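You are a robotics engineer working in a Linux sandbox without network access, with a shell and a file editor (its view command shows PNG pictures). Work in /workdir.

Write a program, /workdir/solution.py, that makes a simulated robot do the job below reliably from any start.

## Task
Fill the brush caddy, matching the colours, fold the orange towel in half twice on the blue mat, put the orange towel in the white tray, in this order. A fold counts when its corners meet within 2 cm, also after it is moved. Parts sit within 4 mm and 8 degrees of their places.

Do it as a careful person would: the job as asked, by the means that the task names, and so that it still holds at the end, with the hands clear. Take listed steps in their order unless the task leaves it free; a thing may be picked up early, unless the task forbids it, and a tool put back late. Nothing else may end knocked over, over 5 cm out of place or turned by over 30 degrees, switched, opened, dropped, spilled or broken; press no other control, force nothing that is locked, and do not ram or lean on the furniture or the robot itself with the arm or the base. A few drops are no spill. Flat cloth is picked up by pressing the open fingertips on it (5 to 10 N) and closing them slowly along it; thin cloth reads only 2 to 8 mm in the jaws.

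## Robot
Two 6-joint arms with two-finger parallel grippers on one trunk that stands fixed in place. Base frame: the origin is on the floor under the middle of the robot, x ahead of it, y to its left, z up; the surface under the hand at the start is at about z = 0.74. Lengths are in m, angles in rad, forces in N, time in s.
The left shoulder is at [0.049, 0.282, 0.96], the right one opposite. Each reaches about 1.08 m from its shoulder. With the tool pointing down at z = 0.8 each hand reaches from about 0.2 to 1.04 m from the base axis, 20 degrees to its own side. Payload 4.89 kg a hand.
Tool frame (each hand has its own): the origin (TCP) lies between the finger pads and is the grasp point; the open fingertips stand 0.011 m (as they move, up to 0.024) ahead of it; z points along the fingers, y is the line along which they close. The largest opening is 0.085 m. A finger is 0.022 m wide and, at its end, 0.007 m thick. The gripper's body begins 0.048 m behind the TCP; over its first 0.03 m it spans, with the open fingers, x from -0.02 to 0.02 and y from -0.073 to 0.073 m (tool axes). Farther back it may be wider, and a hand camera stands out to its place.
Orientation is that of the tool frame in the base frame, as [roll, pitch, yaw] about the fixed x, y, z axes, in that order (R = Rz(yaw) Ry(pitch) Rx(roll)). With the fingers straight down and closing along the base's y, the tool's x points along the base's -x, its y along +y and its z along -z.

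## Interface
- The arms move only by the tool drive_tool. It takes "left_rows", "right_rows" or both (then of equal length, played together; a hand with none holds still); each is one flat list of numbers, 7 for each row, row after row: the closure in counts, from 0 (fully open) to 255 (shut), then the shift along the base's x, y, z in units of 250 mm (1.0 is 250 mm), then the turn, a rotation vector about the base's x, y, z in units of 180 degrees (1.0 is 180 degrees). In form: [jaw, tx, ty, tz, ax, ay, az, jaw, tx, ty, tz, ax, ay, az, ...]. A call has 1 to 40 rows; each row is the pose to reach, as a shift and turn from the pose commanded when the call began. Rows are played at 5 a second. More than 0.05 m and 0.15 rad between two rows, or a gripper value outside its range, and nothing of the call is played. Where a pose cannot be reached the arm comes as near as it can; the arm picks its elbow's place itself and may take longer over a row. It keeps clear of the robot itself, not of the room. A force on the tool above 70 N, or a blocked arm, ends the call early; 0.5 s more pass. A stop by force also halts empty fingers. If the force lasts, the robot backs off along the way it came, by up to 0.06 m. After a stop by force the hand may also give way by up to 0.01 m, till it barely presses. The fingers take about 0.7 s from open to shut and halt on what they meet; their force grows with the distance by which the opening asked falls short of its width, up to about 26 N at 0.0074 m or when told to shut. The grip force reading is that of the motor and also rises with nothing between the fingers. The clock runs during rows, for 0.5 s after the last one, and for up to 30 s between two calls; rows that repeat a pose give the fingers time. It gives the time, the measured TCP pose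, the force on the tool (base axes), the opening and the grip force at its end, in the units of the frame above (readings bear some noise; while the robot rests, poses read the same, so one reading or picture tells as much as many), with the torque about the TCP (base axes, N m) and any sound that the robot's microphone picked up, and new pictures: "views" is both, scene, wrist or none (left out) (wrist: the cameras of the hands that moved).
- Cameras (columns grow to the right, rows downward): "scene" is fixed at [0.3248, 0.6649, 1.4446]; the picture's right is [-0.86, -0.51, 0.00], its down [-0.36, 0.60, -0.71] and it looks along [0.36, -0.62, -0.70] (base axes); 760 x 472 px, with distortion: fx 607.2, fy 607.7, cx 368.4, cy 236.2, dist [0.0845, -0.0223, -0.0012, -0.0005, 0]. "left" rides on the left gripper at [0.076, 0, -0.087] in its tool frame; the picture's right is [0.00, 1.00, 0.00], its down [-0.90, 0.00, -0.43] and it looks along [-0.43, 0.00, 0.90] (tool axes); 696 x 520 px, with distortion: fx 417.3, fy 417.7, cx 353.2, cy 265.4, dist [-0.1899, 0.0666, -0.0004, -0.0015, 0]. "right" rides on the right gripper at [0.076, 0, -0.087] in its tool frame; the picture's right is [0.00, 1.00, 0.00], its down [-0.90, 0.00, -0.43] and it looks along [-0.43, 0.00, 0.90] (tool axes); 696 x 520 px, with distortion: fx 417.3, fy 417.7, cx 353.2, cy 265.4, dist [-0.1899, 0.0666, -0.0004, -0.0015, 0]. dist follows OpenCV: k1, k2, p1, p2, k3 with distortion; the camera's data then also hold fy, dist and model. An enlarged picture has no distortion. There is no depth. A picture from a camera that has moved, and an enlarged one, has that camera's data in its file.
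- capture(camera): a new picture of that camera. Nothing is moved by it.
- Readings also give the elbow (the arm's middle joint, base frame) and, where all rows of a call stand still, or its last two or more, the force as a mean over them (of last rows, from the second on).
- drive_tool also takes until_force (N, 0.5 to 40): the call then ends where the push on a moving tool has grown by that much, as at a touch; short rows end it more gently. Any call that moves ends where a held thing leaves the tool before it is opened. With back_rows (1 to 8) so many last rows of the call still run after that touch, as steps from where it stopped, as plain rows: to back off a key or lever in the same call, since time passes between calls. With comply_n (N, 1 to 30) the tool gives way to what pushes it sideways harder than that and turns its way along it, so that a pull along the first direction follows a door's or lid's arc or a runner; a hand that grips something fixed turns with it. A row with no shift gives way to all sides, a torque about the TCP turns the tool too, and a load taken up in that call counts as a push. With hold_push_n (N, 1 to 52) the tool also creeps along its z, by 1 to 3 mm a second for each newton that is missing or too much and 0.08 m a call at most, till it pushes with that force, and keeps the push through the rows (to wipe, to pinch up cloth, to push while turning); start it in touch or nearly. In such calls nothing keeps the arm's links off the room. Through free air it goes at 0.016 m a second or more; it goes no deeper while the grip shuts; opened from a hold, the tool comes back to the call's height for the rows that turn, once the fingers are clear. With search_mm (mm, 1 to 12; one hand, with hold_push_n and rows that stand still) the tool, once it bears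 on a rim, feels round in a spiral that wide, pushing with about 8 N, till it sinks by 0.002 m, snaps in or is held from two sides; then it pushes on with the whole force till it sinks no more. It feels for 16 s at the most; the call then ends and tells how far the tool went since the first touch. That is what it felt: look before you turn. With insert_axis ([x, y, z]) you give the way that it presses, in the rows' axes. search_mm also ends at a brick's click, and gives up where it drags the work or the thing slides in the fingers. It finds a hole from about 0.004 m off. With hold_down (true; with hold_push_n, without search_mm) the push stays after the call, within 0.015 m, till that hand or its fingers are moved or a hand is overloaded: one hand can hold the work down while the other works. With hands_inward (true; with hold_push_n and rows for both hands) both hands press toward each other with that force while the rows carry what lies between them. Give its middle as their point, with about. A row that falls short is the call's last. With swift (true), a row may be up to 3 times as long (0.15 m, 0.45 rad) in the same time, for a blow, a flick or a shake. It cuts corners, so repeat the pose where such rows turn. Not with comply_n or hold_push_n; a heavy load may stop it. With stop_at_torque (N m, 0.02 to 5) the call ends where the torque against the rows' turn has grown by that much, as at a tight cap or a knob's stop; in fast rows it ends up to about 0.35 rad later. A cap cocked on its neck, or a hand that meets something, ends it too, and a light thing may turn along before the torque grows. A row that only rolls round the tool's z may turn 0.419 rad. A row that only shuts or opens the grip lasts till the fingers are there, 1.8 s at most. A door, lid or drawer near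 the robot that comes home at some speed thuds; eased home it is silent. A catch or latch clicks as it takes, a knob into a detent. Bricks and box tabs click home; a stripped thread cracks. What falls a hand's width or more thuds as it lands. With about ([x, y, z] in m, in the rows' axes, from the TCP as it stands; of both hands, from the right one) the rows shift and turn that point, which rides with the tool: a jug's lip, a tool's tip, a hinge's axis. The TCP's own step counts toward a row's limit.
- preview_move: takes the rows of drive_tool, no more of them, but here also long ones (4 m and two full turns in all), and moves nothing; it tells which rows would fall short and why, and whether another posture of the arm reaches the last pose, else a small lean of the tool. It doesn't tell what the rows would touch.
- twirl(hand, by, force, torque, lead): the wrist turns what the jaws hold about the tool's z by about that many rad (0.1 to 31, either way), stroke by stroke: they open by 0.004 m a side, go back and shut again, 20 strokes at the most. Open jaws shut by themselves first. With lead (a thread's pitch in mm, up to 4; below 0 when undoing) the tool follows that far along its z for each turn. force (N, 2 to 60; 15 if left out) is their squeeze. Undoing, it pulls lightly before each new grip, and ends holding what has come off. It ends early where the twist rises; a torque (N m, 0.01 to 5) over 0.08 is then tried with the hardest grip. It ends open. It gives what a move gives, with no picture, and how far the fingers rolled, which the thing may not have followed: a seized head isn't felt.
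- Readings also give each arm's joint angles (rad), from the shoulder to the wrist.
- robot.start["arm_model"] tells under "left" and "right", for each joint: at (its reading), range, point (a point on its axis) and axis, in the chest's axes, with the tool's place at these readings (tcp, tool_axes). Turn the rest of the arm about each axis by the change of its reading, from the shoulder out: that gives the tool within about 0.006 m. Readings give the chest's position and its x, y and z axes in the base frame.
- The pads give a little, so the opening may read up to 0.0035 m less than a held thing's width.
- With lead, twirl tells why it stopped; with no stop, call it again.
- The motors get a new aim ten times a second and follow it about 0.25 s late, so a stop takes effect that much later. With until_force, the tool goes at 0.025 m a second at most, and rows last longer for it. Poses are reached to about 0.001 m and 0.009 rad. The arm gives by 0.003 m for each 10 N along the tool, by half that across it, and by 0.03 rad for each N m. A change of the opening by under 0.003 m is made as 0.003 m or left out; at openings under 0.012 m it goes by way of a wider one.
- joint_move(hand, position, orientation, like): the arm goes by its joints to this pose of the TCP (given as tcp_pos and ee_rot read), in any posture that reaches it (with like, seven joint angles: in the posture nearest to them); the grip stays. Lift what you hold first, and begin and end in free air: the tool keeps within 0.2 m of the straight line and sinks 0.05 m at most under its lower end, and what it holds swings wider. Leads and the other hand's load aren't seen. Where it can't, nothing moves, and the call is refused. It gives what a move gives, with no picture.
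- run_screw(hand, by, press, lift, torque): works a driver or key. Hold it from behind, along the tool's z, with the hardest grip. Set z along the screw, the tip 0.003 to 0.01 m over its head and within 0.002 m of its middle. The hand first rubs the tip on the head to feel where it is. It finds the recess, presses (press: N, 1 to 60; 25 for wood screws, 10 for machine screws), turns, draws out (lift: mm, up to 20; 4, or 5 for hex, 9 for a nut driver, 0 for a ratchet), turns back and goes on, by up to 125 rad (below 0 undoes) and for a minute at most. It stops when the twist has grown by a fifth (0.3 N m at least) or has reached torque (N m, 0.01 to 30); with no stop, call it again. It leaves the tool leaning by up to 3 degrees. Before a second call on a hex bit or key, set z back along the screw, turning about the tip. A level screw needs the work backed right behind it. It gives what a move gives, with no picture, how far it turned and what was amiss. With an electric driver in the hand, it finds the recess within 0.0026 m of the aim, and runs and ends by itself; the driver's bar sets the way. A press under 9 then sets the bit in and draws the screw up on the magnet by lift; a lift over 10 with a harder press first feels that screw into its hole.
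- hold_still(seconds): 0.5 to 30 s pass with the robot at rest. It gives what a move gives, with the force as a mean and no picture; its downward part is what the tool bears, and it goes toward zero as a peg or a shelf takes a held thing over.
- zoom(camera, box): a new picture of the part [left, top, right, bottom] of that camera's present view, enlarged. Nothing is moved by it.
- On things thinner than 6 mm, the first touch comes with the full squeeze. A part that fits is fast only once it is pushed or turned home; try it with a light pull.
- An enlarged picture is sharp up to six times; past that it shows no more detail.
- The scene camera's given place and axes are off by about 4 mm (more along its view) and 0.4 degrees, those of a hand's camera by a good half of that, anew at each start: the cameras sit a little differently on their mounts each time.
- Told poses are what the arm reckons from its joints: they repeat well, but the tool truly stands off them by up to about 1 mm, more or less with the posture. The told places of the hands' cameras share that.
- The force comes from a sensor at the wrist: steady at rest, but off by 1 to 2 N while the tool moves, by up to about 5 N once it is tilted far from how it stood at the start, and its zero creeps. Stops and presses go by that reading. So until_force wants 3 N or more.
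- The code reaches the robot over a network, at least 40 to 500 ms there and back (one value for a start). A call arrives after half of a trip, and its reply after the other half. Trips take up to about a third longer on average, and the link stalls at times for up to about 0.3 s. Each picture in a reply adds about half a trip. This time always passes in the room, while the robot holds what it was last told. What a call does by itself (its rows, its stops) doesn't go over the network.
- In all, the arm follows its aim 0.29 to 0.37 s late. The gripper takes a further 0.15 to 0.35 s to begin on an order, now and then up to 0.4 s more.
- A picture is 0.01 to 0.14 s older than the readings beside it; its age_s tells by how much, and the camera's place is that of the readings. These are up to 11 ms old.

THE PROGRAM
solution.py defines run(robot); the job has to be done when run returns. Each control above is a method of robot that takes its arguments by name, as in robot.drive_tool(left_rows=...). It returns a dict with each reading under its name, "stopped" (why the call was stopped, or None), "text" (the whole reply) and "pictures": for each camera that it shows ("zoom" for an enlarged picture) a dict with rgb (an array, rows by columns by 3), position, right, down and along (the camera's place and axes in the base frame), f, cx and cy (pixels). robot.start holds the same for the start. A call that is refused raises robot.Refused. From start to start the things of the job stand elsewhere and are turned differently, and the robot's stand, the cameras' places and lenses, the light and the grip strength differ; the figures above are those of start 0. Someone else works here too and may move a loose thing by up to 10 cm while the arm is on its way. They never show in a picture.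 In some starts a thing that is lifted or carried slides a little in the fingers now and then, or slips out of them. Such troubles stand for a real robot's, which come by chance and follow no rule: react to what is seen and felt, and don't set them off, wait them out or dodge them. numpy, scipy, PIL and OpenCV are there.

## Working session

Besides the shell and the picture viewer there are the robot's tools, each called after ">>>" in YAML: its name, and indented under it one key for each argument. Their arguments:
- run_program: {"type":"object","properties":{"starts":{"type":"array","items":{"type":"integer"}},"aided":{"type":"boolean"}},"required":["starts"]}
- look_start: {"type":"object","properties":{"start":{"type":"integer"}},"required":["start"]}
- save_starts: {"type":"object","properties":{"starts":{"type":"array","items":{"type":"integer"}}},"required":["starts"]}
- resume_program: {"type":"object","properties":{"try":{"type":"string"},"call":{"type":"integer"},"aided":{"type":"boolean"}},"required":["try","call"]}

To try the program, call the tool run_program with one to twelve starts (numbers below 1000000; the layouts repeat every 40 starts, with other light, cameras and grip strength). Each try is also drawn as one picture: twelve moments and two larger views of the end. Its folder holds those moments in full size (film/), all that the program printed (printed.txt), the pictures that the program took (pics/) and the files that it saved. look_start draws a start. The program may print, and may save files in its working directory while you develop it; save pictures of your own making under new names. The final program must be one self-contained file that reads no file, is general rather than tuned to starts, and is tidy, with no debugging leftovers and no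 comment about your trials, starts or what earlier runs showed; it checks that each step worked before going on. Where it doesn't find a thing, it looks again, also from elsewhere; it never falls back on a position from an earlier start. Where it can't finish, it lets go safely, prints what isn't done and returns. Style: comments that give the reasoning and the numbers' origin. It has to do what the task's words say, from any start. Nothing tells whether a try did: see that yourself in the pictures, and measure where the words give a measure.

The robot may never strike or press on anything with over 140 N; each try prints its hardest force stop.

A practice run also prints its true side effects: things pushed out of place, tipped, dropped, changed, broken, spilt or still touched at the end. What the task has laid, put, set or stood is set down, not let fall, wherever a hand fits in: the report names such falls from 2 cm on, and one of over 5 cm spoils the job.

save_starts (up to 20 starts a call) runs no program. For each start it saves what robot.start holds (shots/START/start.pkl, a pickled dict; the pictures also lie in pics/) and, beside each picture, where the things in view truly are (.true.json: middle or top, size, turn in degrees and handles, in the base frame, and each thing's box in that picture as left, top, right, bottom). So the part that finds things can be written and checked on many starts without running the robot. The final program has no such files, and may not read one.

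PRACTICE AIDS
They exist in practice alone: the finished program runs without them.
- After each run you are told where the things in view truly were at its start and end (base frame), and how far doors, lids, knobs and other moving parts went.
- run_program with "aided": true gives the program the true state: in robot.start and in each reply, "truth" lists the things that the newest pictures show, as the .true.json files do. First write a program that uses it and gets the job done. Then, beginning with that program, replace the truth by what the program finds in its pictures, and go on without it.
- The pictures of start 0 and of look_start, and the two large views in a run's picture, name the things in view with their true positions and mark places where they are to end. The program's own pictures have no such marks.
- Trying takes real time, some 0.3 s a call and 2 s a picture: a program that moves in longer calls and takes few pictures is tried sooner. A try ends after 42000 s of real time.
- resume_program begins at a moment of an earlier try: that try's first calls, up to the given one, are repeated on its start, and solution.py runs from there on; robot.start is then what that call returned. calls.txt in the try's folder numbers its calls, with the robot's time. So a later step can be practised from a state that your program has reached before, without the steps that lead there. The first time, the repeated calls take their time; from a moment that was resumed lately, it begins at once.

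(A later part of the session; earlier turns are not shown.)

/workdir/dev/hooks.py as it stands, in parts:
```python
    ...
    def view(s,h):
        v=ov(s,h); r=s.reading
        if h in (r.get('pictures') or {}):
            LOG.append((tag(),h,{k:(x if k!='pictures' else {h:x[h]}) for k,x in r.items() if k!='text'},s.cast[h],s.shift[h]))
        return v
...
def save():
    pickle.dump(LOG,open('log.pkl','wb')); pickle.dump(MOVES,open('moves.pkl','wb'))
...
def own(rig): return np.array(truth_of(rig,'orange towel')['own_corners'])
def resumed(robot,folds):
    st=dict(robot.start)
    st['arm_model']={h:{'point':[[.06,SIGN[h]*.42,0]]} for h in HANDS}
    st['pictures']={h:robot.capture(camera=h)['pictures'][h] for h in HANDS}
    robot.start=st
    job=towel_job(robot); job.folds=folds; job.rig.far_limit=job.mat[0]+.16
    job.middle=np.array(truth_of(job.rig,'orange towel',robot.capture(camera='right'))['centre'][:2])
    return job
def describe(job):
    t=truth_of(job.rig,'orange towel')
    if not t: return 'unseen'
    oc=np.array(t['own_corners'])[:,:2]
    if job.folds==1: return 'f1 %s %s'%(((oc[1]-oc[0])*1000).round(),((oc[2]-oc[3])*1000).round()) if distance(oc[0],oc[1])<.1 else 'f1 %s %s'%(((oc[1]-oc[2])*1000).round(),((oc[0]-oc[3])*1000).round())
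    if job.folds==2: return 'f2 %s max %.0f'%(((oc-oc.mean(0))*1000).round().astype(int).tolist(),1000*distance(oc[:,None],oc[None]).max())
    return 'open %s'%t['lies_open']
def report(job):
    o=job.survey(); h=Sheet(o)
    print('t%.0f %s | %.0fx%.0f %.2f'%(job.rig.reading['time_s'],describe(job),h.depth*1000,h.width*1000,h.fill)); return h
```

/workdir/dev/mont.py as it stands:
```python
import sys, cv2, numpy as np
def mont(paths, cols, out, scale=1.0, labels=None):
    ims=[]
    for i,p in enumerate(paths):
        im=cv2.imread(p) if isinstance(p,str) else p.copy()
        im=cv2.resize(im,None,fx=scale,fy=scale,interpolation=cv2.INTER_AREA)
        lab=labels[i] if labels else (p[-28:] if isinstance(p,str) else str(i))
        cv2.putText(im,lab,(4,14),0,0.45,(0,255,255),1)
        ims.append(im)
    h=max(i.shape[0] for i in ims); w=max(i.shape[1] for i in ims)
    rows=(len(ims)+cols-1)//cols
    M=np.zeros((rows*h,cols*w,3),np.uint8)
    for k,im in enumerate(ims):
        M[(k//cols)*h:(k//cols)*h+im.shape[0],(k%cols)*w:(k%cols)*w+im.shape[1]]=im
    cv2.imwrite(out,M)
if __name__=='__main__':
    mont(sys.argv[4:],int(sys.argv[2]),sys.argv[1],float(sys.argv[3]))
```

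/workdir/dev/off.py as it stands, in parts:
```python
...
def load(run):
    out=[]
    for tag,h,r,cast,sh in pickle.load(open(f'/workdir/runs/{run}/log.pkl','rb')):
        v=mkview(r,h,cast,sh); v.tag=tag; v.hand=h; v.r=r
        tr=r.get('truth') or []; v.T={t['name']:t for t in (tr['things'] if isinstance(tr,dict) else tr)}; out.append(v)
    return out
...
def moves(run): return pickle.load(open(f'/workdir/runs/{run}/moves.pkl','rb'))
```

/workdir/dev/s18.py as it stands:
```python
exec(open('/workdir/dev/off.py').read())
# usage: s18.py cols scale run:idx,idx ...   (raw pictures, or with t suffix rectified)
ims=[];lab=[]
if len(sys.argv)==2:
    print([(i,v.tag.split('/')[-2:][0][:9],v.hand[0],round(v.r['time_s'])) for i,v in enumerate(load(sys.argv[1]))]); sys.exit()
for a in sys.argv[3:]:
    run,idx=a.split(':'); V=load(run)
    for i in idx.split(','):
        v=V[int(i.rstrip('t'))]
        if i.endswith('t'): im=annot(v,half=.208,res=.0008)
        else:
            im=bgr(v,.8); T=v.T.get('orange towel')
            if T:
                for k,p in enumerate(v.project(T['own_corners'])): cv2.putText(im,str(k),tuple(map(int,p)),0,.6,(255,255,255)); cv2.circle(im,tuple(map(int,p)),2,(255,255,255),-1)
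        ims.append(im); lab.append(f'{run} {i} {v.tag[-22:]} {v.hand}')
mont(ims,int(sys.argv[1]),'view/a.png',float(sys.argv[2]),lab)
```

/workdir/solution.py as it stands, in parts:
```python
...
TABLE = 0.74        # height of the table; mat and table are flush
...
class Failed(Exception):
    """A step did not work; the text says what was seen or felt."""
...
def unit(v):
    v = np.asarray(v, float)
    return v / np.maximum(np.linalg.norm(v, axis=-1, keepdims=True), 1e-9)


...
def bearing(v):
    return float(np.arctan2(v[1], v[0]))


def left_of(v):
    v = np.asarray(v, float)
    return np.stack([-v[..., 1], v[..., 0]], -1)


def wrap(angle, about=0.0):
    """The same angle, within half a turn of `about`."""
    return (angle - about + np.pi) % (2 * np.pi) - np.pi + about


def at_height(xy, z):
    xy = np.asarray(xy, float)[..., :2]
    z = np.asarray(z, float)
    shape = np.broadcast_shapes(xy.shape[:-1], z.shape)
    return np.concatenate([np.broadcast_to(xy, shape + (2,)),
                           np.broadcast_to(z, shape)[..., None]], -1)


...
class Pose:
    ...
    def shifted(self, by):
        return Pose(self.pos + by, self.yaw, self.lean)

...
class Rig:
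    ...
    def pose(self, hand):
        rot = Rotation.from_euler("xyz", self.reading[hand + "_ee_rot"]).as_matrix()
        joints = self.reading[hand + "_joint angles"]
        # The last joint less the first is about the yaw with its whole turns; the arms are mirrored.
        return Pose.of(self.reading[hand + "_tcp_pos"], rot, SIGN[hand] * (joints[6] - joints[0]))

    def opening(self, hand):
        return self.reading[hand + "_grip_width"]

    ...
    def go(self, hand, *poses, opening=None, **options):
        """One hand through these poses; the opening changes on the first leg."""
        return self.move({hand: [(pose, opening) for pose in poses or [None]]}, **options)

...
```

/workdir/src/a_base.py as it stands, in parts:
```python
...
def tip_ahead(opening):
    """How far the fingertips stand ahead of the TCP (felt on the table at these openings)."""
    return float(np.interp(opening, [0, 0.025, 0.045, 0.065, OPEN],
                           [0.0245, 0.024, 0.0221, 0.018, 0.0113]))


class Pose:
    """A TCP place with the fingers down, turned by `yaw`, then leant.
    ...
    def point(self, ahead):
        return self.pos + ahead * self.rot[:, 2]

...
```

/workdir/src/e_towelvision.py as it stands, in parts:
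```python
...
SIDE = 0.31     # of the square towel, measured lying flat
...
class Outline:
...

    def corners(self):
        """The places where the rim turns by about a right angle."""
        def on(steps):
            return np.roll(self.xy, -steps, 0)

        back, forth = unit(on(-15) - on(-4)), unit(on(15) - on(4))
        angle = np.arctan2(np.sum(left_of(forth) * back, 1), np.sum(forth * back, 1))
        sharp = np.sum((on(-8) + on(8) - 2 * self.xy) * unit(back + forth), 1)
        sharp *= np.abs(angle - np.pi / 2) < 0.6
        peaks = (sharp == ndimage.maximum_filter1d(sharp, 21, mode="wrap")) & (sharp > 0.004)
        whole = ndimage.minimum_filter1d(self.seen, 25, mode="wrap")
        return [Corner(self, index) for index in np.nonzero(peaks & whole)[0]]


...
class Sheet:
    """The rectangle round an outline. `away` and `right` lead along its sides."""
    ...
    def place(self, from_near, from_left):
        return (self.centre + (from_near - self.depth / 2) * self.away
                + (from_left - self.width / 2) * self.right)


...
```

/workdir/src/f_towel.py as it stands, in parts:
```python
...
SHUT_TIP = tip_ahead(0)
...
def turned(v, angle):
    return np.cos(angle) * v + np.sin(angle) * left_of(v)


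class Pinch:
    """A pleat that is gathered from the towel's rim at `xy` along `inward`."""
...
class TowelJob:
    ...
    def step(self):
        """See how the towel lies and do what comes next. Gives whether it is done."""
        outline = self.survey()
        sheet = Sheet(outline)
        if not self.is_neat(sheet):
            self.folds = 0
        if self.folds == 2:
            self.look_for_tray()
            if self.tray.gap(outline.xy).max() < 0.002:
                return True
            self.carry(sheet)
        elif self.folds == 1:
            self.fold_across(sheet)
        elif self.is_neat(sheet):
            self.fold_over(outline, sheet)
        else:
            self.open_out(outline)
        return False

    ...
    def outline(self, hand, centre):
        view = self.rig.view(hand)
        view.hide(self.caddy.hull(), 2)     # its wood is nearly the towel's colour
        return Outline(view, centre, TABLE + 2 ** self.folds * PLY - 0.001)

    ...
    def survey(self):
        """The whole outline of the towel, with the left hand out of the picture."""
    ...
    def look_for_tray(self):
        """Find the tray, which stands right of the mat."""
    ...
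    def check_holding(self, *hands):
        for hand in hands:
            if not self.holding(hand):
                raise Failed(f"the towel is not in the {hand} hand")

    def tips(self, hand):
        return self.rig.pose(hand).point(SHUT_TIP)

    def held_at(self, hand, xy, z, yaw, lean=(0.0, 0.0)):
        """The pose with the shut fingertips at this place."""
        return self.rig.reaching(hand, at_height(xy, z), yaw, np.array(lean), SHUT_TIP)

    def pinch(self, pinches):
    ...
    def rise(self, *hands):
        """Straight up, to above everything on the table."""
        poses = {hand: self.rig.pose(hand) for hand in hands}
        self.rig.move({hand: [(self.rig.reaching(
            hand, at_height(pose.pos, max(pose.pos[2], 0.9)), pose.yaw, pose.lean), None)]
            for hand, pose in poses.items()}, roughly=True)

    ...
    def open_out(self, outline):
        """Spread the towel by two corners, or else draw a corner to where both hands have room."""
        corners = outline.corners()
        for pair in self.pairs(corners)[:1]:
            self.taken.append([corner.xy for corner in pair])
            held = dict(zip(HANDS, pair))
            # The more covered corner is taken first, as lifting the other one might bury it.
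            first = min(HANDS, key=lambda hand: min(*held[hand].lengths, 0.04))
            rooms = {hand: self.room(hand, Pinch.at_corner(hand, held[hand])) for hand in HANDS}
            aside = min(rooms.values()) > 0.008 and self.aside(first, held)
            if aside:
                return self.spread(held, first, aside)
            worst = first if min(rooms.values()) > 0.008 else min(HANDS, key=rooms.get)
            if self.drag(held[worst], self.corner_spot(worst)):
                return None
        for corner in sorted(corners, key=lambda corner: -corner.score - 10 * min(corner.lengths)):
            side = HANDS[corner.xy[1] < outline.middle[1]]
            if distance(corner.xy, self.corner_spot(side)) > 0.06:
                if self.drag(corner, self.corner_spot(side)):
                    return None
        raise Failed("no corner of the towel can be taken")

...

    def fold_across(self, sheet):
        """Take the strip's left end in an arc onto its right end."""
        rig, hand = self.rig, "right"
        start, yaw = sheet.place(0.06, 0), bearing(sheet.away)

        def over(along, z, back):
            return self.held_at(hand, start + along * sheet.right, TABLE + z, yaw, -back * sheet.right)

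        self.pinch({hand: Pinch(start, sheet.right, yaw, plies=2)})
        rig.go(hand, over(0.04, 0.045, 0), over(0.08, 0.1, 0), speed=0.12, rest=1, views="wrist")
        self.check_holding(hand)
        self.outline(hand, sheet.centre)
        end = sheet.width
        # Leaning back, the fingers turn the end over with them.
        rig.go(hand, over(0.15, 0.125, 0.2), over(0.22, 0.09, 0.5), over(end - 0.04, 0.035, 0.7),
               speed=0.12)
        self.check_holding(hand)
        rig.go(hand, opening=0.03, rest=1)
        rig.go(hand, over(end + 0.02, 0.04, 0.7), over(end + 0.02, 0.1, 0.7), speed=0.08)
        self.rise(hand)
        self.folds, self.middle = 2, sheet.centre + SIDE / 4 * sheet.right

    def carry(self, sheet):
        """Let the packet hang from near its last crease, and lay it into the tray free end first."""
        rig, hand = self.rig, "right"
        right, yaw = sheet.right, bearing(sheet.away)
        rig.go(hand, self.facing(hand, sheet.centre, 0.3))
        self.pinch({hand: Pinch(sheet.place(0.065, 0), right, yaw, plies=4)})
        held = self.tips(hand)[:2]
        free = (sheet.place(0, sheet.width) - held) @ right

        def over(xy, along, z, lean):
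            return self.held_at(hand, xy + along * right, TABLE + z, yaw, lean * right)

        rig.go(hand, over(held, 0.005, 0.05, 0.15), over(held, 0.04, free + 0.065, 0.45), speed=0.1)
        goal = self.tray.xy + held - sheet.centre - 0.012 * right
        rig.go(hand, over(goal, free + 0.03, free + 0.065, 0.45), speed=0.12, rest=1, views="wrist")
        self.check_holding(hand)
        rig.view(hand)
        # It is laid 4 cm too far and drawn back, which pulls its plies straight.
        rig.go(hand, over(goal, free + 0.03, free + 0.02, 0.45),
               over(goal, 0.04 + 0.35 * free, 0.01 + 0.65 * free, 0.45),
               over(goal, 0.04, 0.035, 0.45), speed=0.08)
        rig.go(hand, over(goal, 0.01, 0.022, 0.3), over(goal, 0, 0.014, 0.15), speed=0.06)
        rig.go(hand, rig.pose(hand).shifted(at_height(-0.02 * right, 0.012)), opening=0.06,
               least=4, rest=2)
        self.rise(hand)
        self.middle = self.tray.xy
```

>>> resume_program:
  try: "024_start11"
  call: 57
  aided: true

```text
start 11: the program ran to its end; ended at 161 s after 18 calls; force stops 0; side effects: none; picture: runs/026_start11/film.png
truly, at the start (base frame, m): brush caddy middle [0.644, -0.057, 0.758], turned -92.0 degrees; red dauber brush middle [0.762, -0.047, 0.784], turned -76.0 degrees; green dauber brush middle [0.549, -0.017, 0.784], turned 162.0 degrees; yellow dauber brush middle [0.483, -0.036, 0.784], turned 123.0 degrees; black dauber brush middle [0.425, 0.015, 0.784], turned -81.0 degrees; teal bottle middle [0.48, -0.108, 0.79], turned 13.0 degrees; purple bottle middle [0.411, -0.113, 0.79], turned 130.0 degrees; orange towel middle [0.657, -0.364, 0.761], its own corners [[0.581, -0.29, 0.743], [0.593, -0.407, 0.743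], [0.685, -0.491, 0.744], [0.615, -0.305, 0.784]], 27% lying open; blue mat top [0.595, -0.38, 0.74], turned 90.0 degrees; tray top [0.555, -0.73, 0.744], turned -90.0 degrees; white tray middle [0.555, -0.73, 0.755], turned -90.0 degrees
truly, at the end (base frame, m): brush caddy middle [0.644, -0.057, 0.758], turned -92.0 degrees; red dauber brush middle [0.762, -0.047, 0.784], turned -76.0 degrees; green dauber brush middle [0.549, -0.017, 0.784], turned 162.0 degrees; yellow dauber brush middle [0.483, -0.036, 0.784], turned 123.0 degrees; black dauber brush middle [0.425, 0.015, 0.784], turned -81.0 degrees; teal bottle middle [0.48, -0.108, 0.79], turned 13.0 degrees; purple bottle middle [0.411, -0.113, 0.79], turned 130.0 degrees; orange towel middle [0.523, -0.512, 0.753], its own corners [[0.467, -0.6, 0.759], [0.451, -0.599, 0.743], [0.444, -0.572, 0.747], [0.442, -0.567, 0.743]], 28% lying open; blue mat top [0.595, -0.38, 0.74], turned 90.0 degrees; tray top [0.555, -0.73, 0.744], turned -90.0 degrees; white tray middle [0.555, -0.73, 0.755], turned -90.0 degrees
t136 f1 [-14. -23.] [ 2. -4.] | 161x326 0.94
top f1 [-17. -32.] [ 2. -4.]
t161 f2 [[16, -15], [0, -14], [-7, 13], [-9, 18]] max 41 | 160x165 0.93
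```

```bash
cd /workdir && python dev/s18.py 025_start0; python dev/s18.py 4 .58 025_start0:2,3,4,6t 026_start11:2,3,4,6t
```

```text
[(0, 'report', 'r', 94), (1, 'survey', 'r', 94), (2, 'fold2', 'r', 106), (3, 'fold2', 'r', 109), (4, 'fold2', 'r', 111), (5, 'report', 'r', 116), (6, 'survey', 'r', 116)]
```

View /workdir/view/a.png

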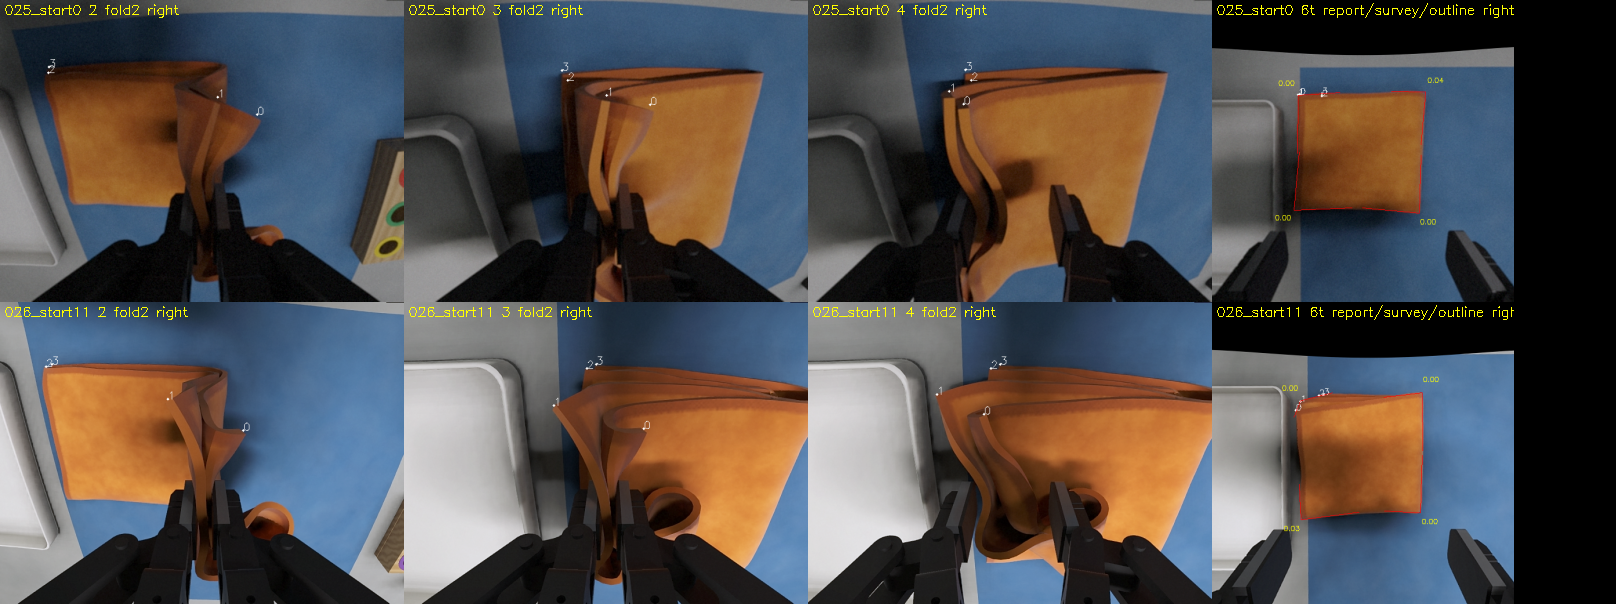

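```bash
cd /workdir && cat > dev/s19.py <<'E'
exec(open('/workdir/dev/off.py').read())
np.set_printoptions(precision=0,suppress=True)
for run in sys.argv[2:]:
    print('==',run)
    for i,(tag,goal,r) in enumerate(moves(run)):
        tr=r.get('truth') or []; T={t['name']:t for t in (tr['things'] if isinstance(tr,dict) else tr)}
        if 'orange towel' in T and any(k in tag for k in sys.argv[1].split(',')):
            oc=np.array(T['orange towel']['own_corners'])*1000
            print(i,'%.0f'%r['time_s'],tag[-16:],*[np.array(r[h+'_tcp_pos'])*1000 for h in goal],'|',*oc,'| 12: %.0f 03: %.0f'%(np.linalg.norm(oc[1]-oc[2]),np.linalg.norm(oc[0]-oc[3])))
E
python dev/s19.py fold_over 024_start0 024_start11;  python dev/s18.py 3 1 024_start0:15t,16,17 024_start11:25t,20,21; python dev/s18.py 024_start0
```

```text
== 024_start0
25 62 step/fold_over [546.  69. 886.] [ 529. -310.  886.] | [822.  25. 748.] [511.  36. 743.] [ 494. -272.  743.] [ 803. -288.  743.] | 12: 308 03: 314
26 64 /fold_over/pinch [524.  23. 789.] [ 509. -260.  789.] | [822.  25. 748.] [511.  36. 743.] [ 494. -272.  743.] [ 803. -288.  743.] | 12: 308 03: 314
27 66 /fold_over/pinch [524.  23. 766.] [ 508. -260.  766.] | [822.  25. 748.] [511.  36. 743.] [ 493. -272.  743.] [ 803. -288.  743.] | 12: 309 03: 314
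28 68 /fold_over/pinch [524.  22. 762.] [ 508. -260.  763.] | [822.  25. 748.] [511.  35. 743.] [ 494. -272.  743.] [ 803. -288.  743.] | 12: 307 03: 314
29 70 /fold_over/pinch [531.  12. 766.] [ 518. -252.  768.] | [818.  21. 748.] [529.  10. 744.] [ 517. -252.  746.] [ 795. -290.  743.] | 12: 262 03: 312
30 71 /fold_over/pinch [531.  12. 783.] [ 517. -253.  784.] | [818.  21. 748.] [529.  11. 760.] [ 516. -253.  763.] [ 795. -290.  743.] | 12: 264 03: 312
31 75 step/fold_over [ 484.    3. 1070.] [ 485. -253. 1070.] | [533.  37. 775.] [ 484.   -1. 1047.] [ 484. -252. 1049.] [ 515. -269.  764.] | 12: 251 03: 307
32 80 step/fold_over [625.   3. 859.] [ 626. -253.  859.] | [538.  46. 743.] [621.   1. 837.] [ 624. -254.  838.] [ 532. -269.  746.] | 12: 255 03: 315
33 82 step/fold_over [566.   7. 780.] [ 561. -248.  781.] | [538.  46. 743.] [563.   5. 758.] [ 560. -249.  760.] [ 529. -269.  746.] | 12: 254 03: 315
34 85 _over/smooth_out [518.  58. 824.] [ 510. -297.  823.] | [539.  46. 743.] [535.  32. 748.] [ 530. -270.  750.] [ 525. -272.  745.] | 12: 302 03: 318
35 86 /smooth_out/rise [518.  58. 900.] [ 510. -297.  900.] | [539.  46. 743.] [535.  32. 748.] [ 530. -270.  750.] [ 525. -272.  745.] | 12: 302 03: 318
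== 024_start11
41 99 step/fold_over [ 436. -224.  886.] [ 432. -600.  886.] | [ 680. -231.  748.] [ 403. -262.  754.] [ 399. -564.  743.] [ 711. -547.  743.] | 12: 302 03: 318
42 102 /fold_over/pinch [ 418. -270.  789.] [ 412. -551.  789.] | [ 680. -231.  748.] [ 403. -262.  754.] [ 399. -564.  743.] [ 711. -547.  743.] | 12: 302 03: 318
43 104 /fold_over/pinch [ 419. -271.  766.] [ 413. -551.  766.] | [ 680. -231.  748.] [ 401. -266.  757.] [ 399. -564.  743.] [ 711. -547.  743.] | 12: 298 03: 318
44 105 /fold_over/pinch [ 419. -271.  762.] [ 413. -551.  763.] | [ 680. -231.  748.] [ 401. -266.  757.] [ 399. -564.  743.] [ 711. -547.  743.] | 12: 298 03: 318
45 109 /fold_over/pinch [ 428. -278.  767.] [ 422. -542.  768.] | [ 683. -237.  748.] [ 422. -288.  765.] [ 423. -541.  745.] [ 702. -552.  743.] | 12: 254 03: 316
46 110 /fold_over/pinch [ 428. -277.  783.] [ 421. -542.  784.] | [ 683. -237.  748.] [ 422. -287.  781.] [ 421. -542.  762.] [ 702. -552.  743.] | 12: 256 03: 316
47 113 step/fold_over [ 386. -297. 1070.] [ 385. -553. 1070.] | [ 437. -268.  774.] [ 387. -307. 1068.] [ 384. -552. 1048.] [ 453. -564.  769.] | 12: 246 03: 296
48 118 step/fold_over [ 525. -297.  860.] [ 525. -553.  860.] | [ 453. -261.  743.] [ 518. -304.  859.] [ 525. -554.  837.] [ 449. -576.  743.] | 12: 251 03: 315
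49 121 step/fold_over [ 481. -298.  780.] [ 478. -554.  781.] | [ 453. -260.  743.] [ 473. -305.  779.] [ 477. -555.  758.] [ 450. -576.  743.] | 12: 251 03: 316
50 124 _over/smooth_out [ 432. -248.  823.] [ 428. -604.  822.] | [ 454. -260.  743.] [ 440. -283.  759.] [ 448. -581.  747.] [ 446. -577.  743.] | 12: 298 03: 317
51 125 /smooth_out/rise [ 432. -248.  900.] [ 428. -603.  900.] | [ 454. -260.  743.] [ 440. -283.  759.] [ 448. -581.  747.] [ 446. -577.  743.] | 12: 298 03: 317
[(0, 'sv', 'r', 4), (1, 'survey', 'r', 4), (2, 'sv', 'r', 5), (3, 'survey', 'r', 5), (4, 'spread', 'l', 12), (5, 'aim', 'l', 12), (6, 'spread', 'r', 26), (7, 'aim', 'r', 26), (8, 'sv', 'r', 59), (9, 'survey', 'r', 59), (10, 'fold_over', 'l', 62), (11, 'fold_over', 'r', 62), (12, 'lower_cor', 'l', 80), (13, 'lower_cor', 'r', 80), (14, 'sv', 'r', 90), (15, 'survey', 'r', 90), (16, 'fold_acro', 'r', 103), (17, 'sv', 'r', 119), (18, 'survey', 'r', 119), (19, 'sv', 'r', 121), (20, 'survey', 'r', 121), (21, 'spread', 'l', 125), (22, 'aim', 'l', 125), (23, 'spread', 'r', 139), (24, 'aim', 'r', 139), (25, 'sv', 'r', 154), (26, 'survey', 'r', 154), (27, 'sv', 'r', 155), (28, 'survey', 'r', 155), (29, 'sv', 'r', 157), (30, 'survey', 'r', 157), (31, 'spread', 'r', 162), (32, 'aim', 'r', 162), (33, 'spread', 'l', 175), (34, 'aim', 'l', 175), (35, 'spread', 'l', 177), (36, 'aim', 'l', 177), (37, 'sv', 'r', 202), (38, 'survey', 'r', 202), (39, 'sv', 'r', 204), (40, 'survey', 'r', 204)]
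```

```bash
cd /workdir && python - <<'E'
p='src/e_towelvision.py'; s=open(p).read()
s=s.replace('''    def corners(self):
''','''    def extent(self, start, way):
        """How far it is from a place on the towel to the rim in this direction."""
        ahead, aside = (self.xy - start) @ way, (self.xy - start) @ left_of(way)
        there = self.seen & (ahead > 0) & (np.abs(aside) < 0.015)
        if there.sum() < 10:
            raise Failed("the towel's rim doesn't show where it should")
        return np.median(ahead[there])

    def corners(self):
''')
open(p,'w').write(s)
p='src/f_towel.py'; s=open(p).read()
a=s.index('    def fold_across'); b=s.index('    def carry')
s=s[:a]+'''    def fold_across(self, outline, sheet):
        """Take the strip's left end in an arc onto its right end."""
        rig, hand = self.rig, "right"
        right, away, yaw = sheet.right, sheet.away, bearing(sheet.away)

        def on_end(outline, side):
            """The place on this end's rim that lies 6 cm from the open side, near the corners."""
            inside = sheet.centre + side * 0.09 * right
            inside = inside + (0.06 - outline.extent(inside, -away)) * away
            return inside + outline.extent(inside, side * right) * side * right

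        def over(xy, along, z, back=0.0):
            return self.held_at(hand, xy + along * right, TABLE + z, yaw, -back * right)

        start = on_end(outline, -1)
        self.pinch({hand: Pinch(start, right, yaw, plies=2)})
        rig.go(hand, over(start, 0.04, 0.045), over(start, 0.08, 0.1), over(start, 0.15, 0.125),
               speed=0.12, rest=1, views="wrist")
        self.check_holding(hand)
        # The lying half slides a little as the other one is lifted, so its end is measured now.
        end = on_end(self.outline(hand, sheet.centre), 1)
        # The 4 cm of cloth that are gathered in the jaws fall outward as the hand draws off.
        rig.go(hand, over(end, -0.085, 0.09, 0.2), over(end, -0.04, 0.04, 0.3), speed=0.12)
        self.check_holding(hand)
        rig.go(hand, opening=0.04, rest=1)
        rig.go(hand, over(end, -0.015, 0.045, 0.3), over(end, -0.015, 0.1, 0.3), speed=0.08)
        self.rise(hand)
        self.folds, self.middle = 2, sheet.centre + SIDE / 4 * right

'''+s[b:]
s=s.replace("self.fold_across(sheet)","self.fold_across(outline, sheet)").replace("HANDS[corner.xy[1] < outline.middle[1]]","HANDS[int(corner.xy[1] < outline.middle[1])]")
open(p,'w').write(s)
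E
cat > dev/x2.py <<'E'
def carry(self,sheet,mode='crease',way=(.05,-.005,.35,10,.012),hang=.4,end=.4,turn=0):
    rig, hand = self.rig, "right"
    R,A=sheet.right,sheet.away
    xy,d,L={'crease':(sheet.place(.075,0),R,sheet.width),'ends':(sheet.place(.06,sheet.width),-R,sheet.width),
          'corner':(sheet.place(0.003,sheet.width-.003),unit(A-R),.21),'near':(sheet.place(0,sheet.width-.06),A,sheet.depth)}[mode]
    yaw=wrap(2*(bearing(d)+np.pi/2)+.3)/2-.15
    Pinch.WAYS[4]=way
    self.pinch({hand: Pinch(xy, d, yaw, plies=4)}); rig.go(hand,views='wrist'); rig.view(hand); print('pinch',rig.opening(hand),describe(self))
    held = self.tips(hand)[:2]; free=L-.025
    def over(xy, along, z, lean, t=0):
        e=turned(d,t); pos=xy+along*e
        ln=lean*e; need=(self.mat[1]-.3-pos[1])/.2665
        if -ln[1]<need: ln=np.array([ln[0],-need])
        return self.held_at(hand, pos, TABLE + z, yaw+t, ln)
    rig.go(hand, over(held, 0.015, 0.07, hang), over(held, 0.07, free + 0.06, hang), speed=0.1,views='wrist'); rig.view(hand); print('up',describe(self))
    goal = self.tray.xy + turned(xy+.025*d - sheet.centre,turn)
    rig.go(hand, over(goal, .7*free, free + 0.06, hang,turn), speed=0.12)
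    rig.go(hand, over(goal, .7*free, free + 0.015, hang,turn), over(goal, .35*free, .7*free, hang,turn), speed=0.08, views='wrist'); rig.view(hand); print('half',describe(self))
    rig.go(hand, over(goal, .1*free, .35*free, end,turn), over(goal, 0, 0.02, end,turn), speed=0.08, views='wrist'); rig.view(hand); print('down',describe(self))
    e=turned(d,turn)
    rig.go(hand, rig.pose(hand).shifted(at_height(-0.005 * e, 0.012)), opening=0.04, least=3, rest=1)
    rig.go(hand, rig.pose(hand).shifted(at_height(-0.01 * e, 0.04)),speed=.08)
    self.rise(hand)
    self.middle = self.tray.xy
def run(robot):
    job=resumed(robot,1)
    try:
        o=job.survey(); job.fold_across(o,Sheet(o)); h=report(job); job.look_for_tray()
        carry(job,h,**{.695:dict(),.595:dict(mode='corner',turn=-np.pi/4*0,hang=.2,end=.2),.445:dict(mode='near',hang=.2,end=.2)}[round(job.mat[0],3)]); report(job)
    finally: save()
E
cat src/*.py dev/hooks.py dev/x2.py > solution.py; grep -n " 10[34]\.[0-9] s" runs/024_start18/calls.txt
```

```text
41:41 103.8 s drive_tool
```

>>> resume_program:
  try: "024_start0"
  call: 40
  aided: true

```text
start 0: the program ran to its end; ended at 146 s after 33 calls; force stops 0; side effects: none; picture: runs/027_start0/film.png
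truly, at the start (base frame, m): brush caddy middle [0.693, 0.152, 0.758], turned 3.0 degrees; red dauber brush middle [0.499, 0.161, 0.784], turned 125.0 degrees; green dauber brush middle [0.873, 0.312, 0.784], turned -97.0 degrees; yellow dauber brush middle [0.555, 0.241, 0.784], turned -149.0 degrees; black dauber brush middle [0.947, 0.185, 0.784], turned 174.0 degrees; teal bottle middle [0.586, 0.385, 0.79], turned -17.0 degrees; purple bottle middle [0.56, 0.183, 0.79], turned -91.0 degrees; orange towel middle [0.736, -0.112, 0.759], its own corners [[0.68, -0.013, 0.743], [0.654, -0.122, 0.743], [0.731, -0.257, 0.743], [0.727, -0.036, 0.777]], 31% lying open; blue mat top [0.695, -0.08, 0.74], turned 90.0 degrees; tray top [0.655, -0.43, 0.744], turned -90.0 degrees; white tray middle [0.655, -0.43, 0.755], turned -90.0 degrees
truly, at the end (base frame, m): brush caddy middle [0.693, 0.152, 0.758], turned 3.0 degrees; red dauber brush middle [0.499, 0.161, 0.784], turned 125.0 degrees; green dauber brush middle [0.873, 0.312, 0.784], turned -97.0 degrees; yellow dauber brush middle [0.555, 0.241, 0.784], turned -149.0 degrees; black dauber brush middle [0.947, 0.185, 0.784], turned 174.0 degrees; teal bottle middle [0.586, 0.385, 0.79], turned -17.0 degrees; purple bottle middle [0.56, 0.183, 0.79], turned -91.0 degrees; orange towel middle [0.648, -0.417, 0.759], its own corners [[0.573, -0.469, 0.781], [0.575, -0.484, 0.779], [0.572, -0.485, 0.759], [0.598, -0.451, 0.747]], 24% lying open; blue mat top [0.695, -0.08, 0.74], turned 90.0 degrees; tray top [0.655, -0.43, 0.744], turned -90.0 degrees; white tray middle [0.655, -0.43, 0.755], turned -90.0 degrees
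t118 f2 [[0, 4], [-1, -7], [3, 2], [-2, 1]] max 11 | 155x161 0.95
pinch 0.0129 f2 [[0, 5], [-1, -7], [3, 2], [-2, 1]] max 12
up f2 [[-8, -19], [-6, -10], [-2, 4], [15, 25]] max 50
half f2 [[-8, 2], [-5, -13], [-8, -12], [19, 22]] max 43
down f2 [[-7, 4], [-4, -11], [-7, -12], [19, 21]] max 42
t146 f2 [[-6, 3], [-4, -12], [-7, -13], [19, 21]] max 43 | 161x156 0.91
```

>>> resume_program:
  try: "024_start11"
  call: 57
  aided: true

```text
start 11: the program ran to its end; ended at 194 s after 33 calls; force stops 0; side effects: none; picture: runs/028_start11/film.png
truly, at the start (base frame, m): brush caddy middle [0.644, -0.057, 0.758], turned -92.0 degrees; red dauber brush middle [0.762, -0.047, 0.784], turned -76.0 degrees; green dauber brush middle [0.549, -0.017, 0.784], turned 162.0 degrees; yellow dauber brush middle [0.483, -0.036, 0.784], turned 123.0 degrees; black dauber brush middle [0.425, 0.015, 0.784], turned -81.0 degrees; teal bottle middle [0.48, -0.108, 0.79], turned 13.0 degrees; purple bottle middle [0.411, -0.113, 0.79], turned 130.0 degrees; orange towel middle [0.657, -0.364, 0.761], its own corners [[0.581, -0.29, 0.743], [0.593, -0.407, 0.743], [0.685, -0.491, 0.744], [0.615, -0.305, 0.784]], 27% lying open; blue mat top [0.595, -0.38, 0.74], turned 90.0 degrees; tray top [0.555, -0.73, 0.744], turned -90.0 degrees; white tray middle [0.555, -0.73, 0.755], turned -90.0 degrees
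truly, at the end (base frame, m): brush caddy middle [0.644, -0.057, 0.758], turned -92.0 degrees; red dauber brush middle [0.762, -0.047, 0.784], turned -76.0 degrees; green dauber brush middle [0.549, -0.017, 0.784], turned 162.0 degrees; yellow dauber brush middle [0.483, -0.036, 0.784], turned 123.0 degrees; black dauber brush middle [0.425, 0.015, 0.784], turned -81.0 degrees; teal bottle middle [0.48, -0.108, 0.79], turned 13.0 degrees; purple bottle middle [0.411, -0.113, 0.79], turned 130.0 degrees; orange towel middle [0.542, -0.756, 0.755], its own corners [[0.477, -0.808, 0.773], [0.458, -0.821, 0.758], [0.454, -0.817, 0.753], [0.455, -0.805, 0.747]], 27% lying open; blue mat top [0.595, -0.38, 0.74], turned 90.0 degrees; tray top [0.555, -0.73, 0.744], turned -90.0 degrees; white tray middle [0.555, -0.73, 0.755], turned -90.0 degrees
t160 f2 [[11, -2], [-1, -6], [-4, 2], [-6, 7]] max 19 | 150x163 0.95
pinch 0.0091 f2 [[6, -7], [3, -4], [-2, 3], [-6, 7]] max 19
up f2 [[7, -5], [2, -3], [-3, 3], [-8, 6]] max 19
half f2 [[7, 1], [3, -4], [-1, 2], [-7, 0]] max 14
down f2 [[7, 5], [2, -3], [-2, 2], [-8, -3]] max 17
t194 f2 [[16, 5], [-3, -8], [-7, -4], [-6, 8]] max 25 | 165x163 0.91
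```

```bash
cd /workdir && python dev/s18.py 027_start0; python dev/s18.py 5 .46 027_start0:6,7,8,9,11t 028_start11:6,7,8,9,11t
```

```text
[(0, 'survey', 'r', 94), (1, 'survey', 'r', 94), (2, 'fold_acro', 'r', 107), (3, 'report', 'r', 118), (4, 'survey', 'r', 118), (5, 'look_for_', 'r', 118), (6, 'carry', 'r', 129), (7, 'carry', 'r', 132), (8, 'carry', 'r', 137), (9, 'carry', 'r', 139), (10, 'report', 'r', 146), (11, 'survey', 'r', 146)]
```

View /workdir/view/a.png

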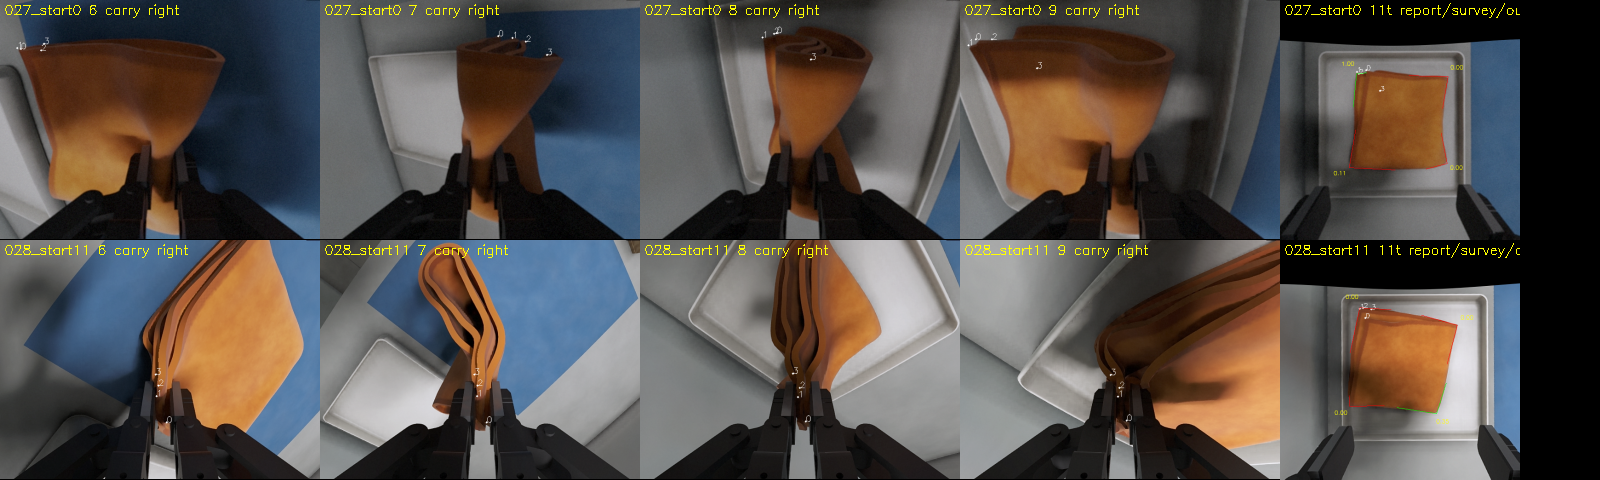

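```bash
cd /workdir && sed -i "s/carry(job,h,\*\*{.695.*/carry(job,h,mode='corner',turn=-np.pi\/2,hang=.3,end=.3,way=(.05,-.005,.35 if job.mat[0]>.5 else .25,10,.012)); report(job)/" dev/x2.py && cat src/*.py dev/hooks.py dev/x2.py > solution.py
```

```text
(no output)
```

>>> resume_program:
  try: "024_start0"
  call: 40
  aided: true

```text
start 0: the program ran to its end; ended at 151 s after 33 calls; force stops 0; side effects: none; picture: runs/029_start0/film.png
truly, at the start (base frame, m): brush caddy middle [0.693, 0.152, 0.758], turned 3.0 degrees; red dauber brush middle [0.499, 0.161, 0.784], turned 125.0 degrees; green dauber brush middle [0.873, 0.312, 0.784], turned -97.0 degrees; yellow dauber brush middle [0.555, 0.241, 0.784], turned -149.0 degrees; black dauber brush middle [0.947, 0.185, 0.784], turned 174.0 degrees; teal bottle middle [0.586, 0.385, 0.79], turned -17.0 degrees; purple bottle middle [0.56, 0.183, 0.79], turned -91.0 degrees; orange towel middle [0.736, -0.112, 0.759], its own corners [[0.68, -0.013, 0.743], [0.654, -0.122, 0.743], [0.731, -0.257, 0.743], [0.727, -0.036, 0.777]], 31% lying open; blue mat top [0.695, -0.08, 0.74], turned 90.0 degrees; tray top [0.655, -0.43, 0.744], turned -90.0 degrees; white tray middle [0.655, -0.43, 0.755], turned -90.0 degrees
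truly, at the end (base frame, m): brush caddy middle [0.693, 0.152, 0.758], turned 3.0 degrees; red dauber brush middle [0.499, 0.161, 0.784], turned 125.0 degrees; green dauber brush middle [0.873, 0.312, 0.784], turned -97.0 degrees; yellow dauber brush middle [0.555, 0.241, 0.784], turned -149.0 degrees; black dauber brush middle [0.947, 0.185, 0.784], turned 174.0 degrees; teal bottle middle [0.586, 0.385, 0.79], turned -17.0 degrees; purple bottle middle [0.56, 0.183, 0.79], turned -91.0 degrees; orange towel middle [0.652, -0.423, 0.756], its own corners [[0.582, -0.342, 0.766], [0.574, -0.337, 0.759], [0.584, -0.343, 0.747], [0.643, -0.329, 0.754]], 29% lying open; blue mat top [0.695, -0.08, 0.74], turned 90.0 degrees; tray top [0.655, -0.43, 0.744], turned -90.0 degrees; white tray middle [0.655, -0.43, 0.755], turned -90.0 degrees
t116 f2 [[1, 4], [0, -7], [2, 2], [-3, 0]] max 11 | 155x161 0.94
pinch 0.0073 f2 [[-1, 1], [-1, -5], [2, 1], [1, 4]] max 8
up f2 [[-1, 1], [-1, -4], [1, 0], [0, 3]] max 7
half f2 [[0, -20], [-3, -18], [2, -20], [3, 58]] max 78
down f2 [[-12, -9], [-14, -7], [-9, -9], [36, 24]] max 59
t151 f2 [[-14, -4], [-22, 1], [-12, -5], [47, 9]] max 69 | 185x167 0.85
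```

>>> resume_program:
  try: "024_start18"
  call: 41
  aided: true

```text
start 18: the program ran to its end; ended at 178 s after 33 calls; force stops 0; side effects: none; picture: runs/030_start18/film.png
truly, at the start (base frame, m): brush caddy middle [0.551, 0.066, 0.758], turned -11.0 degrees; red dauber brush middle [0.253, 0.104, 0.784], turned -151.0 degrees; green dauber brush middle [0.349, -0.036, 0.784], turned 87.0 degrees; yellow dauber brush middle [0.509, -0.052, 0.784], turned 176.0 degrees; black dauber brush middle [0.273, 0.017, 0.784], turned 76.0 degrees; teal bottle middle [0.288, -0.065, 0.79], turned 22.0 degrees; purple bottle middle [0.392, 0.109, 0.79], turned 157.0 degrees; orange towel middle [0.511, -0.35, 0.761], its own corners [[0.439, -0.264, 0.743], [0.442, -0.385, 0.743], [0.545, -0.486, 0.743], [0.47, -0.297, 0.789]], 27% lying open; blue mat top [0.445, -0.33, 0.74], turned 90.0 degrees; tray top [0.405, -0.68, 0.744], turned -90.0 degrees; white tray middle [0.405, -0.68, 0.755], turned -90.0 degrees
truly, at the end (base frame, m): brush caddy middle [0.551, 0.066, 0.758], turned -11.0 degrees; red dauber brush middle [0.253, 0.104, 0.784], turned -151.0 degrees; green dauber brush middle [0.349, -0.036, 0.784], turned 87.0 degrees; yellow dauber brush middle [0.509, -0.052, 0.784], turned 176.0 degrees; black dauber brush middle [0.273, 0.017, 0.784], turned 76.0 degrees; teal bottle middle [0.288, -0.065, 0.79], turned 22.0 degrees; purple bottle middle [0.392, 0.109, 0.79], turned 157.0 degrees; orange towel middle [0.39, -0.679, 0.756], its own corners [[0.329, -0.611, 0.777], [0.314, -0.599, 0.756], [0.322, -0.599, 0.751], [0.327, -0.595, 0.748]], 26% lying open; blue mat top [0.445, -0.33, 0.74], turned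 90.0 degrees; tray top [0.402, -0.693, 0.744], turned -86.0 degrees; white tray middle [0.402, -0.693, 0.755], turned -86.0 degrees
t138 f2 [[5, 1], [0, -15], [-1, 7], [-4, 6]] max 22 | 154x164 0.94
pinch 0.0088 f2 [[3, -2], [6, -5], [-5, 4], [-6, 5]] max 16
up f2 [[3, -3], [7, -5], [-4, 4], [-5, 5]] max 16
half f2 [[-6, -5], [-4, -6], [5, 5], [5, 7]] max 16
down f2 [[-6, -5], [-4, -6], [4, 5], [4, 6]] max 15
t178 f2 [[6, -10], [-9, 2], [-1, 2], [4, 6]] max 19 | 165x154 0.94
```

```bash
cd /workdir && cat > dev/s20.py <<'E'
exec(open('/workdir/dev/off.py').read())
np.set_printoptions(precision=0,suppress=True)
for run in sys.argv[1:]:
    for v in load(run):
        if 'carry' in v.tag:
            oc=np.array(v.T['orange towel']['own_corners']); loc=(oc-v.tool.point(SHUT_TIP))@v.tool.rot*1000
            print(run,v.r['right_grip_width'],*loc,v.T.get('white tray',{}).get('centre'))
E
python dev/s20.py 028_start11 029_start0 030_start18; python dev/s18.py 5 .46 029_start0:6,7,8,9,11t 030_start18:6,7,8,9,11t
```

```text
028_start11 0.0091 [ -5.   3. -25.] [-0. -4. -5.] [ 8. -3. -5.] [14. -4. -0.] [0.555, -0.73, 0.755]
028_start11 0.0091 [ -5.   3. -25.] [-0. -4. -5.] [ 8. -3. -4.] [13. -5.  1.] [0.555, -0.73, 0.755]
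028_start11 0.0084 [ -4.   2. -25.] [ 0. -3. -6.] [ 7. -1. -6.] [13. -6.  3.] [0.555, -0.73, 0.755]
028_start11 0.0084 [ -5.   3. -24.] [ 0. -3. -6.] [ 7. -2. -6.] [11. -8.  3.] [0.555, -0.73, 0.755]
029_start0 0.0073 [  6.   1. -26.] [  2.  -2. -27.] [ 4. -3. -7.] [ 7. -5.  1.] [0.655, -0.43, 0.755]
029_start0 0.0073 [  6.   1. -25.] [  2.  -2. -26.] [ 4. -3. -7.] [ 7. -4.  1.] [0.655, -0.43, 0.755]
029_start0 0.0073 [  4.   2. -26.] [  3.  -2. -26.] [ 5. -2. -7.] [ 59. -93.  93.] [0.655, -0.43, 0.755]
029_start0 0.0073 [  3.   1. -26.] [  3.  -2. -26.] [ 5. -3. -7.] [61. -0.  7.] [0.655, -0.43, 0.755]
030_start18 0.0088 [  6.   3. -25.] [ 1. -3. -1.] [16. -2. -9.] [17. -4. -4.] [0.402, -0.693, 0.755]
030_start18 0.0085 [  6.   3. -25.] [ 1. -3. -1.] [16. -2. -9.] [17. -3. -4.] [0.402, -0.693, 0.755]
030_start18 0.008 [  2.   2. -25.] [ 3. -3. -2.] [17. -2. -9.] [18. -6. -3.] [0.402, -0.693, 0.755]
030_start18 0.008 [  3.   2. -25.] [ 3. -3. -1.] [17. -2. -9.] [18. -5. -2.] [0.402, -0.693, 0.755]
```

View /workdir/view/a.png

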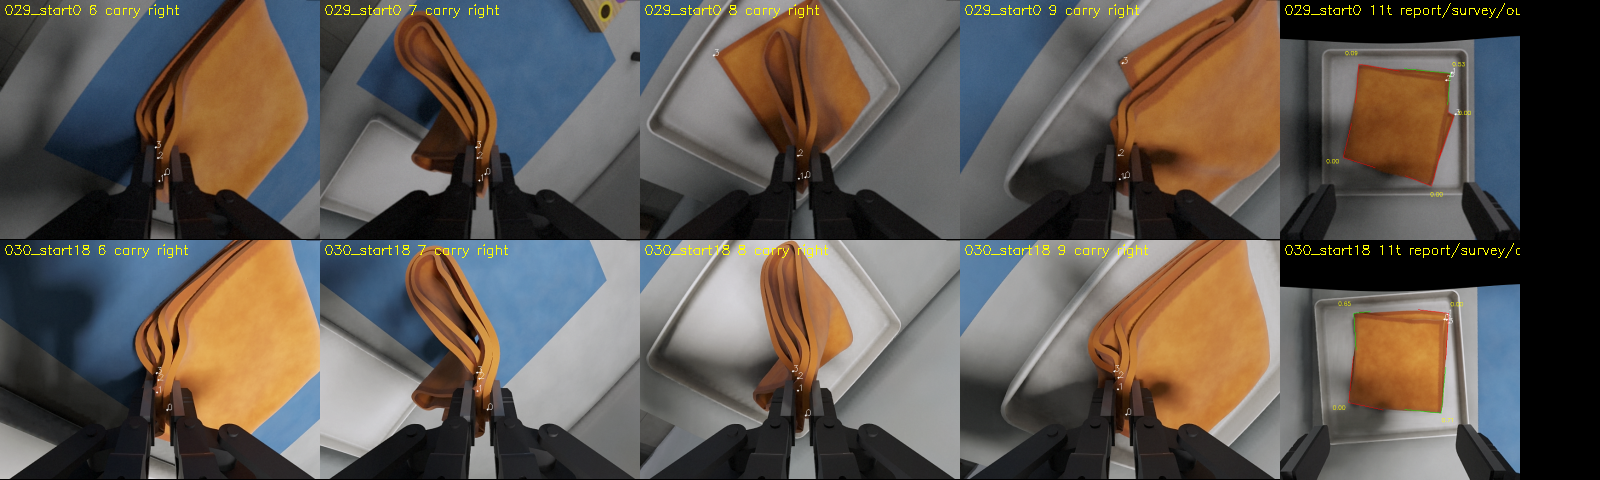

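```bash
cd /workdir && cat runs/029_start0/calls.txt | sed -n '54,62p'; cat > dev/x3.py <<'E'
def cycle(self,sheet,w=.07,inside=-.005,l0=.15,l1=.45,push=10,slide=.025,mode='corner',n=10):
    rig, hand = self.rig, "right"
    R,A=sheet.right,sheet.away
    xy,d,L={'ends':(sheet.place(.03,sheet.width),-R,.19),'corner':(sheet.place(0.003,sheet.width-.003),unit(A-R),.21),'near':(sheet.place(0,sheet.width-.03),A,.19)}[mode]
    yaw=wrap(2*(bearing(d)+np.pi/2)+.3)/2-.15
    def at(along,z,lean,op): return Pose(at_height(xy+along*d,z),yaw,lean*d,tip_ahead(op))
    a=inside+w/2; z0=TABLE+w/2*np.sin(l0)+.007*np.sin(l0)
    rig.go(hand,at(a,.85,l0,w),at(a,z0+.02,l0,w),opening=w,rest=1)
    rig.go(hand,at(a,z0+.001,l0,w),speed=.02,until_force=6)
    rig.go(hand,least=3,hold_push_n=push)
    z=rig.pose(hand).point(tip_ahead(w))[2]; 
    rig.go(hand,at(a+slide,z,l1,0),opening=0.,least=n,rest=2,hold_push_n=push)
    def loc():
        oc=own(rig); p=rig.pose(hand); return '%.4f'%rig.opening(hand),*(((oc-p.point(SHUT_TIP))@p.rot*1000).round().astype(int).tolist())
    z2=self.tips(hand)[2]; held=self.tips(hand)[:2]; free=L-(held-xy)@d
    def over(along,z,lean=.3,t=0): return self.held_at(hand,held+along*d,TABLE+z,yaw+t,lean*turned(d,t))
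    rig.go(hand,over(.015,.07),over(.07,free+.06),speed=.1)
    rig.go(hand,over(.07,free+.06,t=-1.57),rest=3); rig.go(hand,over(.7*free,free+.06),rest=1,views='wrist'); rig.view(hand); print(' z %.1f %.1f hang'%((z-z0)*1e3,(z2-TABLE)*1e3),*loc())
    rig.go(hand,over(.7*free,free+.015),over(.35*free,.7*free),over(.1*free,.35*free),over(0,.02),speed=.08)
    rig.go(hand, rig.pose(hand).shifted(at_height(-0.005 * d, 0.012)), opening=0.04, least=3, rest=1)
    rig.go(hand, rig.pose(hand).shifted(at_height(-0.01 * d, 0.04)),speed=.08)
    self.rise(hand)
def run(robot):
    t=robot.start['time_s']; V=sorted([(abs(t-a),k) for k,a in enumerate(TIMES)])[0][1]
    job=resumed(robot,2); print(VAR[V])
    try:
        for _ in range(3):
            h=report(job)
            if h.fill<.85: break
            cycle(job,h,**VAR[V])
        report(job)
    finally: save()
E
```

```text
54 110.4 s drive_tool
55 112.3 s drive_tool
56 113.4 s drive_tool
57 114.4 s drive_tool
58 116.0 s drive_tool
59 119.5 s drive_tool
60 121.7 s drive_tool
61 123.1 s drive_tool
62 125.6 s drive_tool
```

```bash
cd /workdir && cat >> dev/x3.py <<'E'
TIMES=[113.4,114.4,116.0]
VAR=[dict(),dict(w=.07,l0=.2,l1=.2,slide=.01),dict(mode='ends',w=.06,l0=.15,l1=.4,slide=.02)]
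E
cat src/*.py dev/hooks.py dev/x3.py > solution.py
```

```text
(no output)
```

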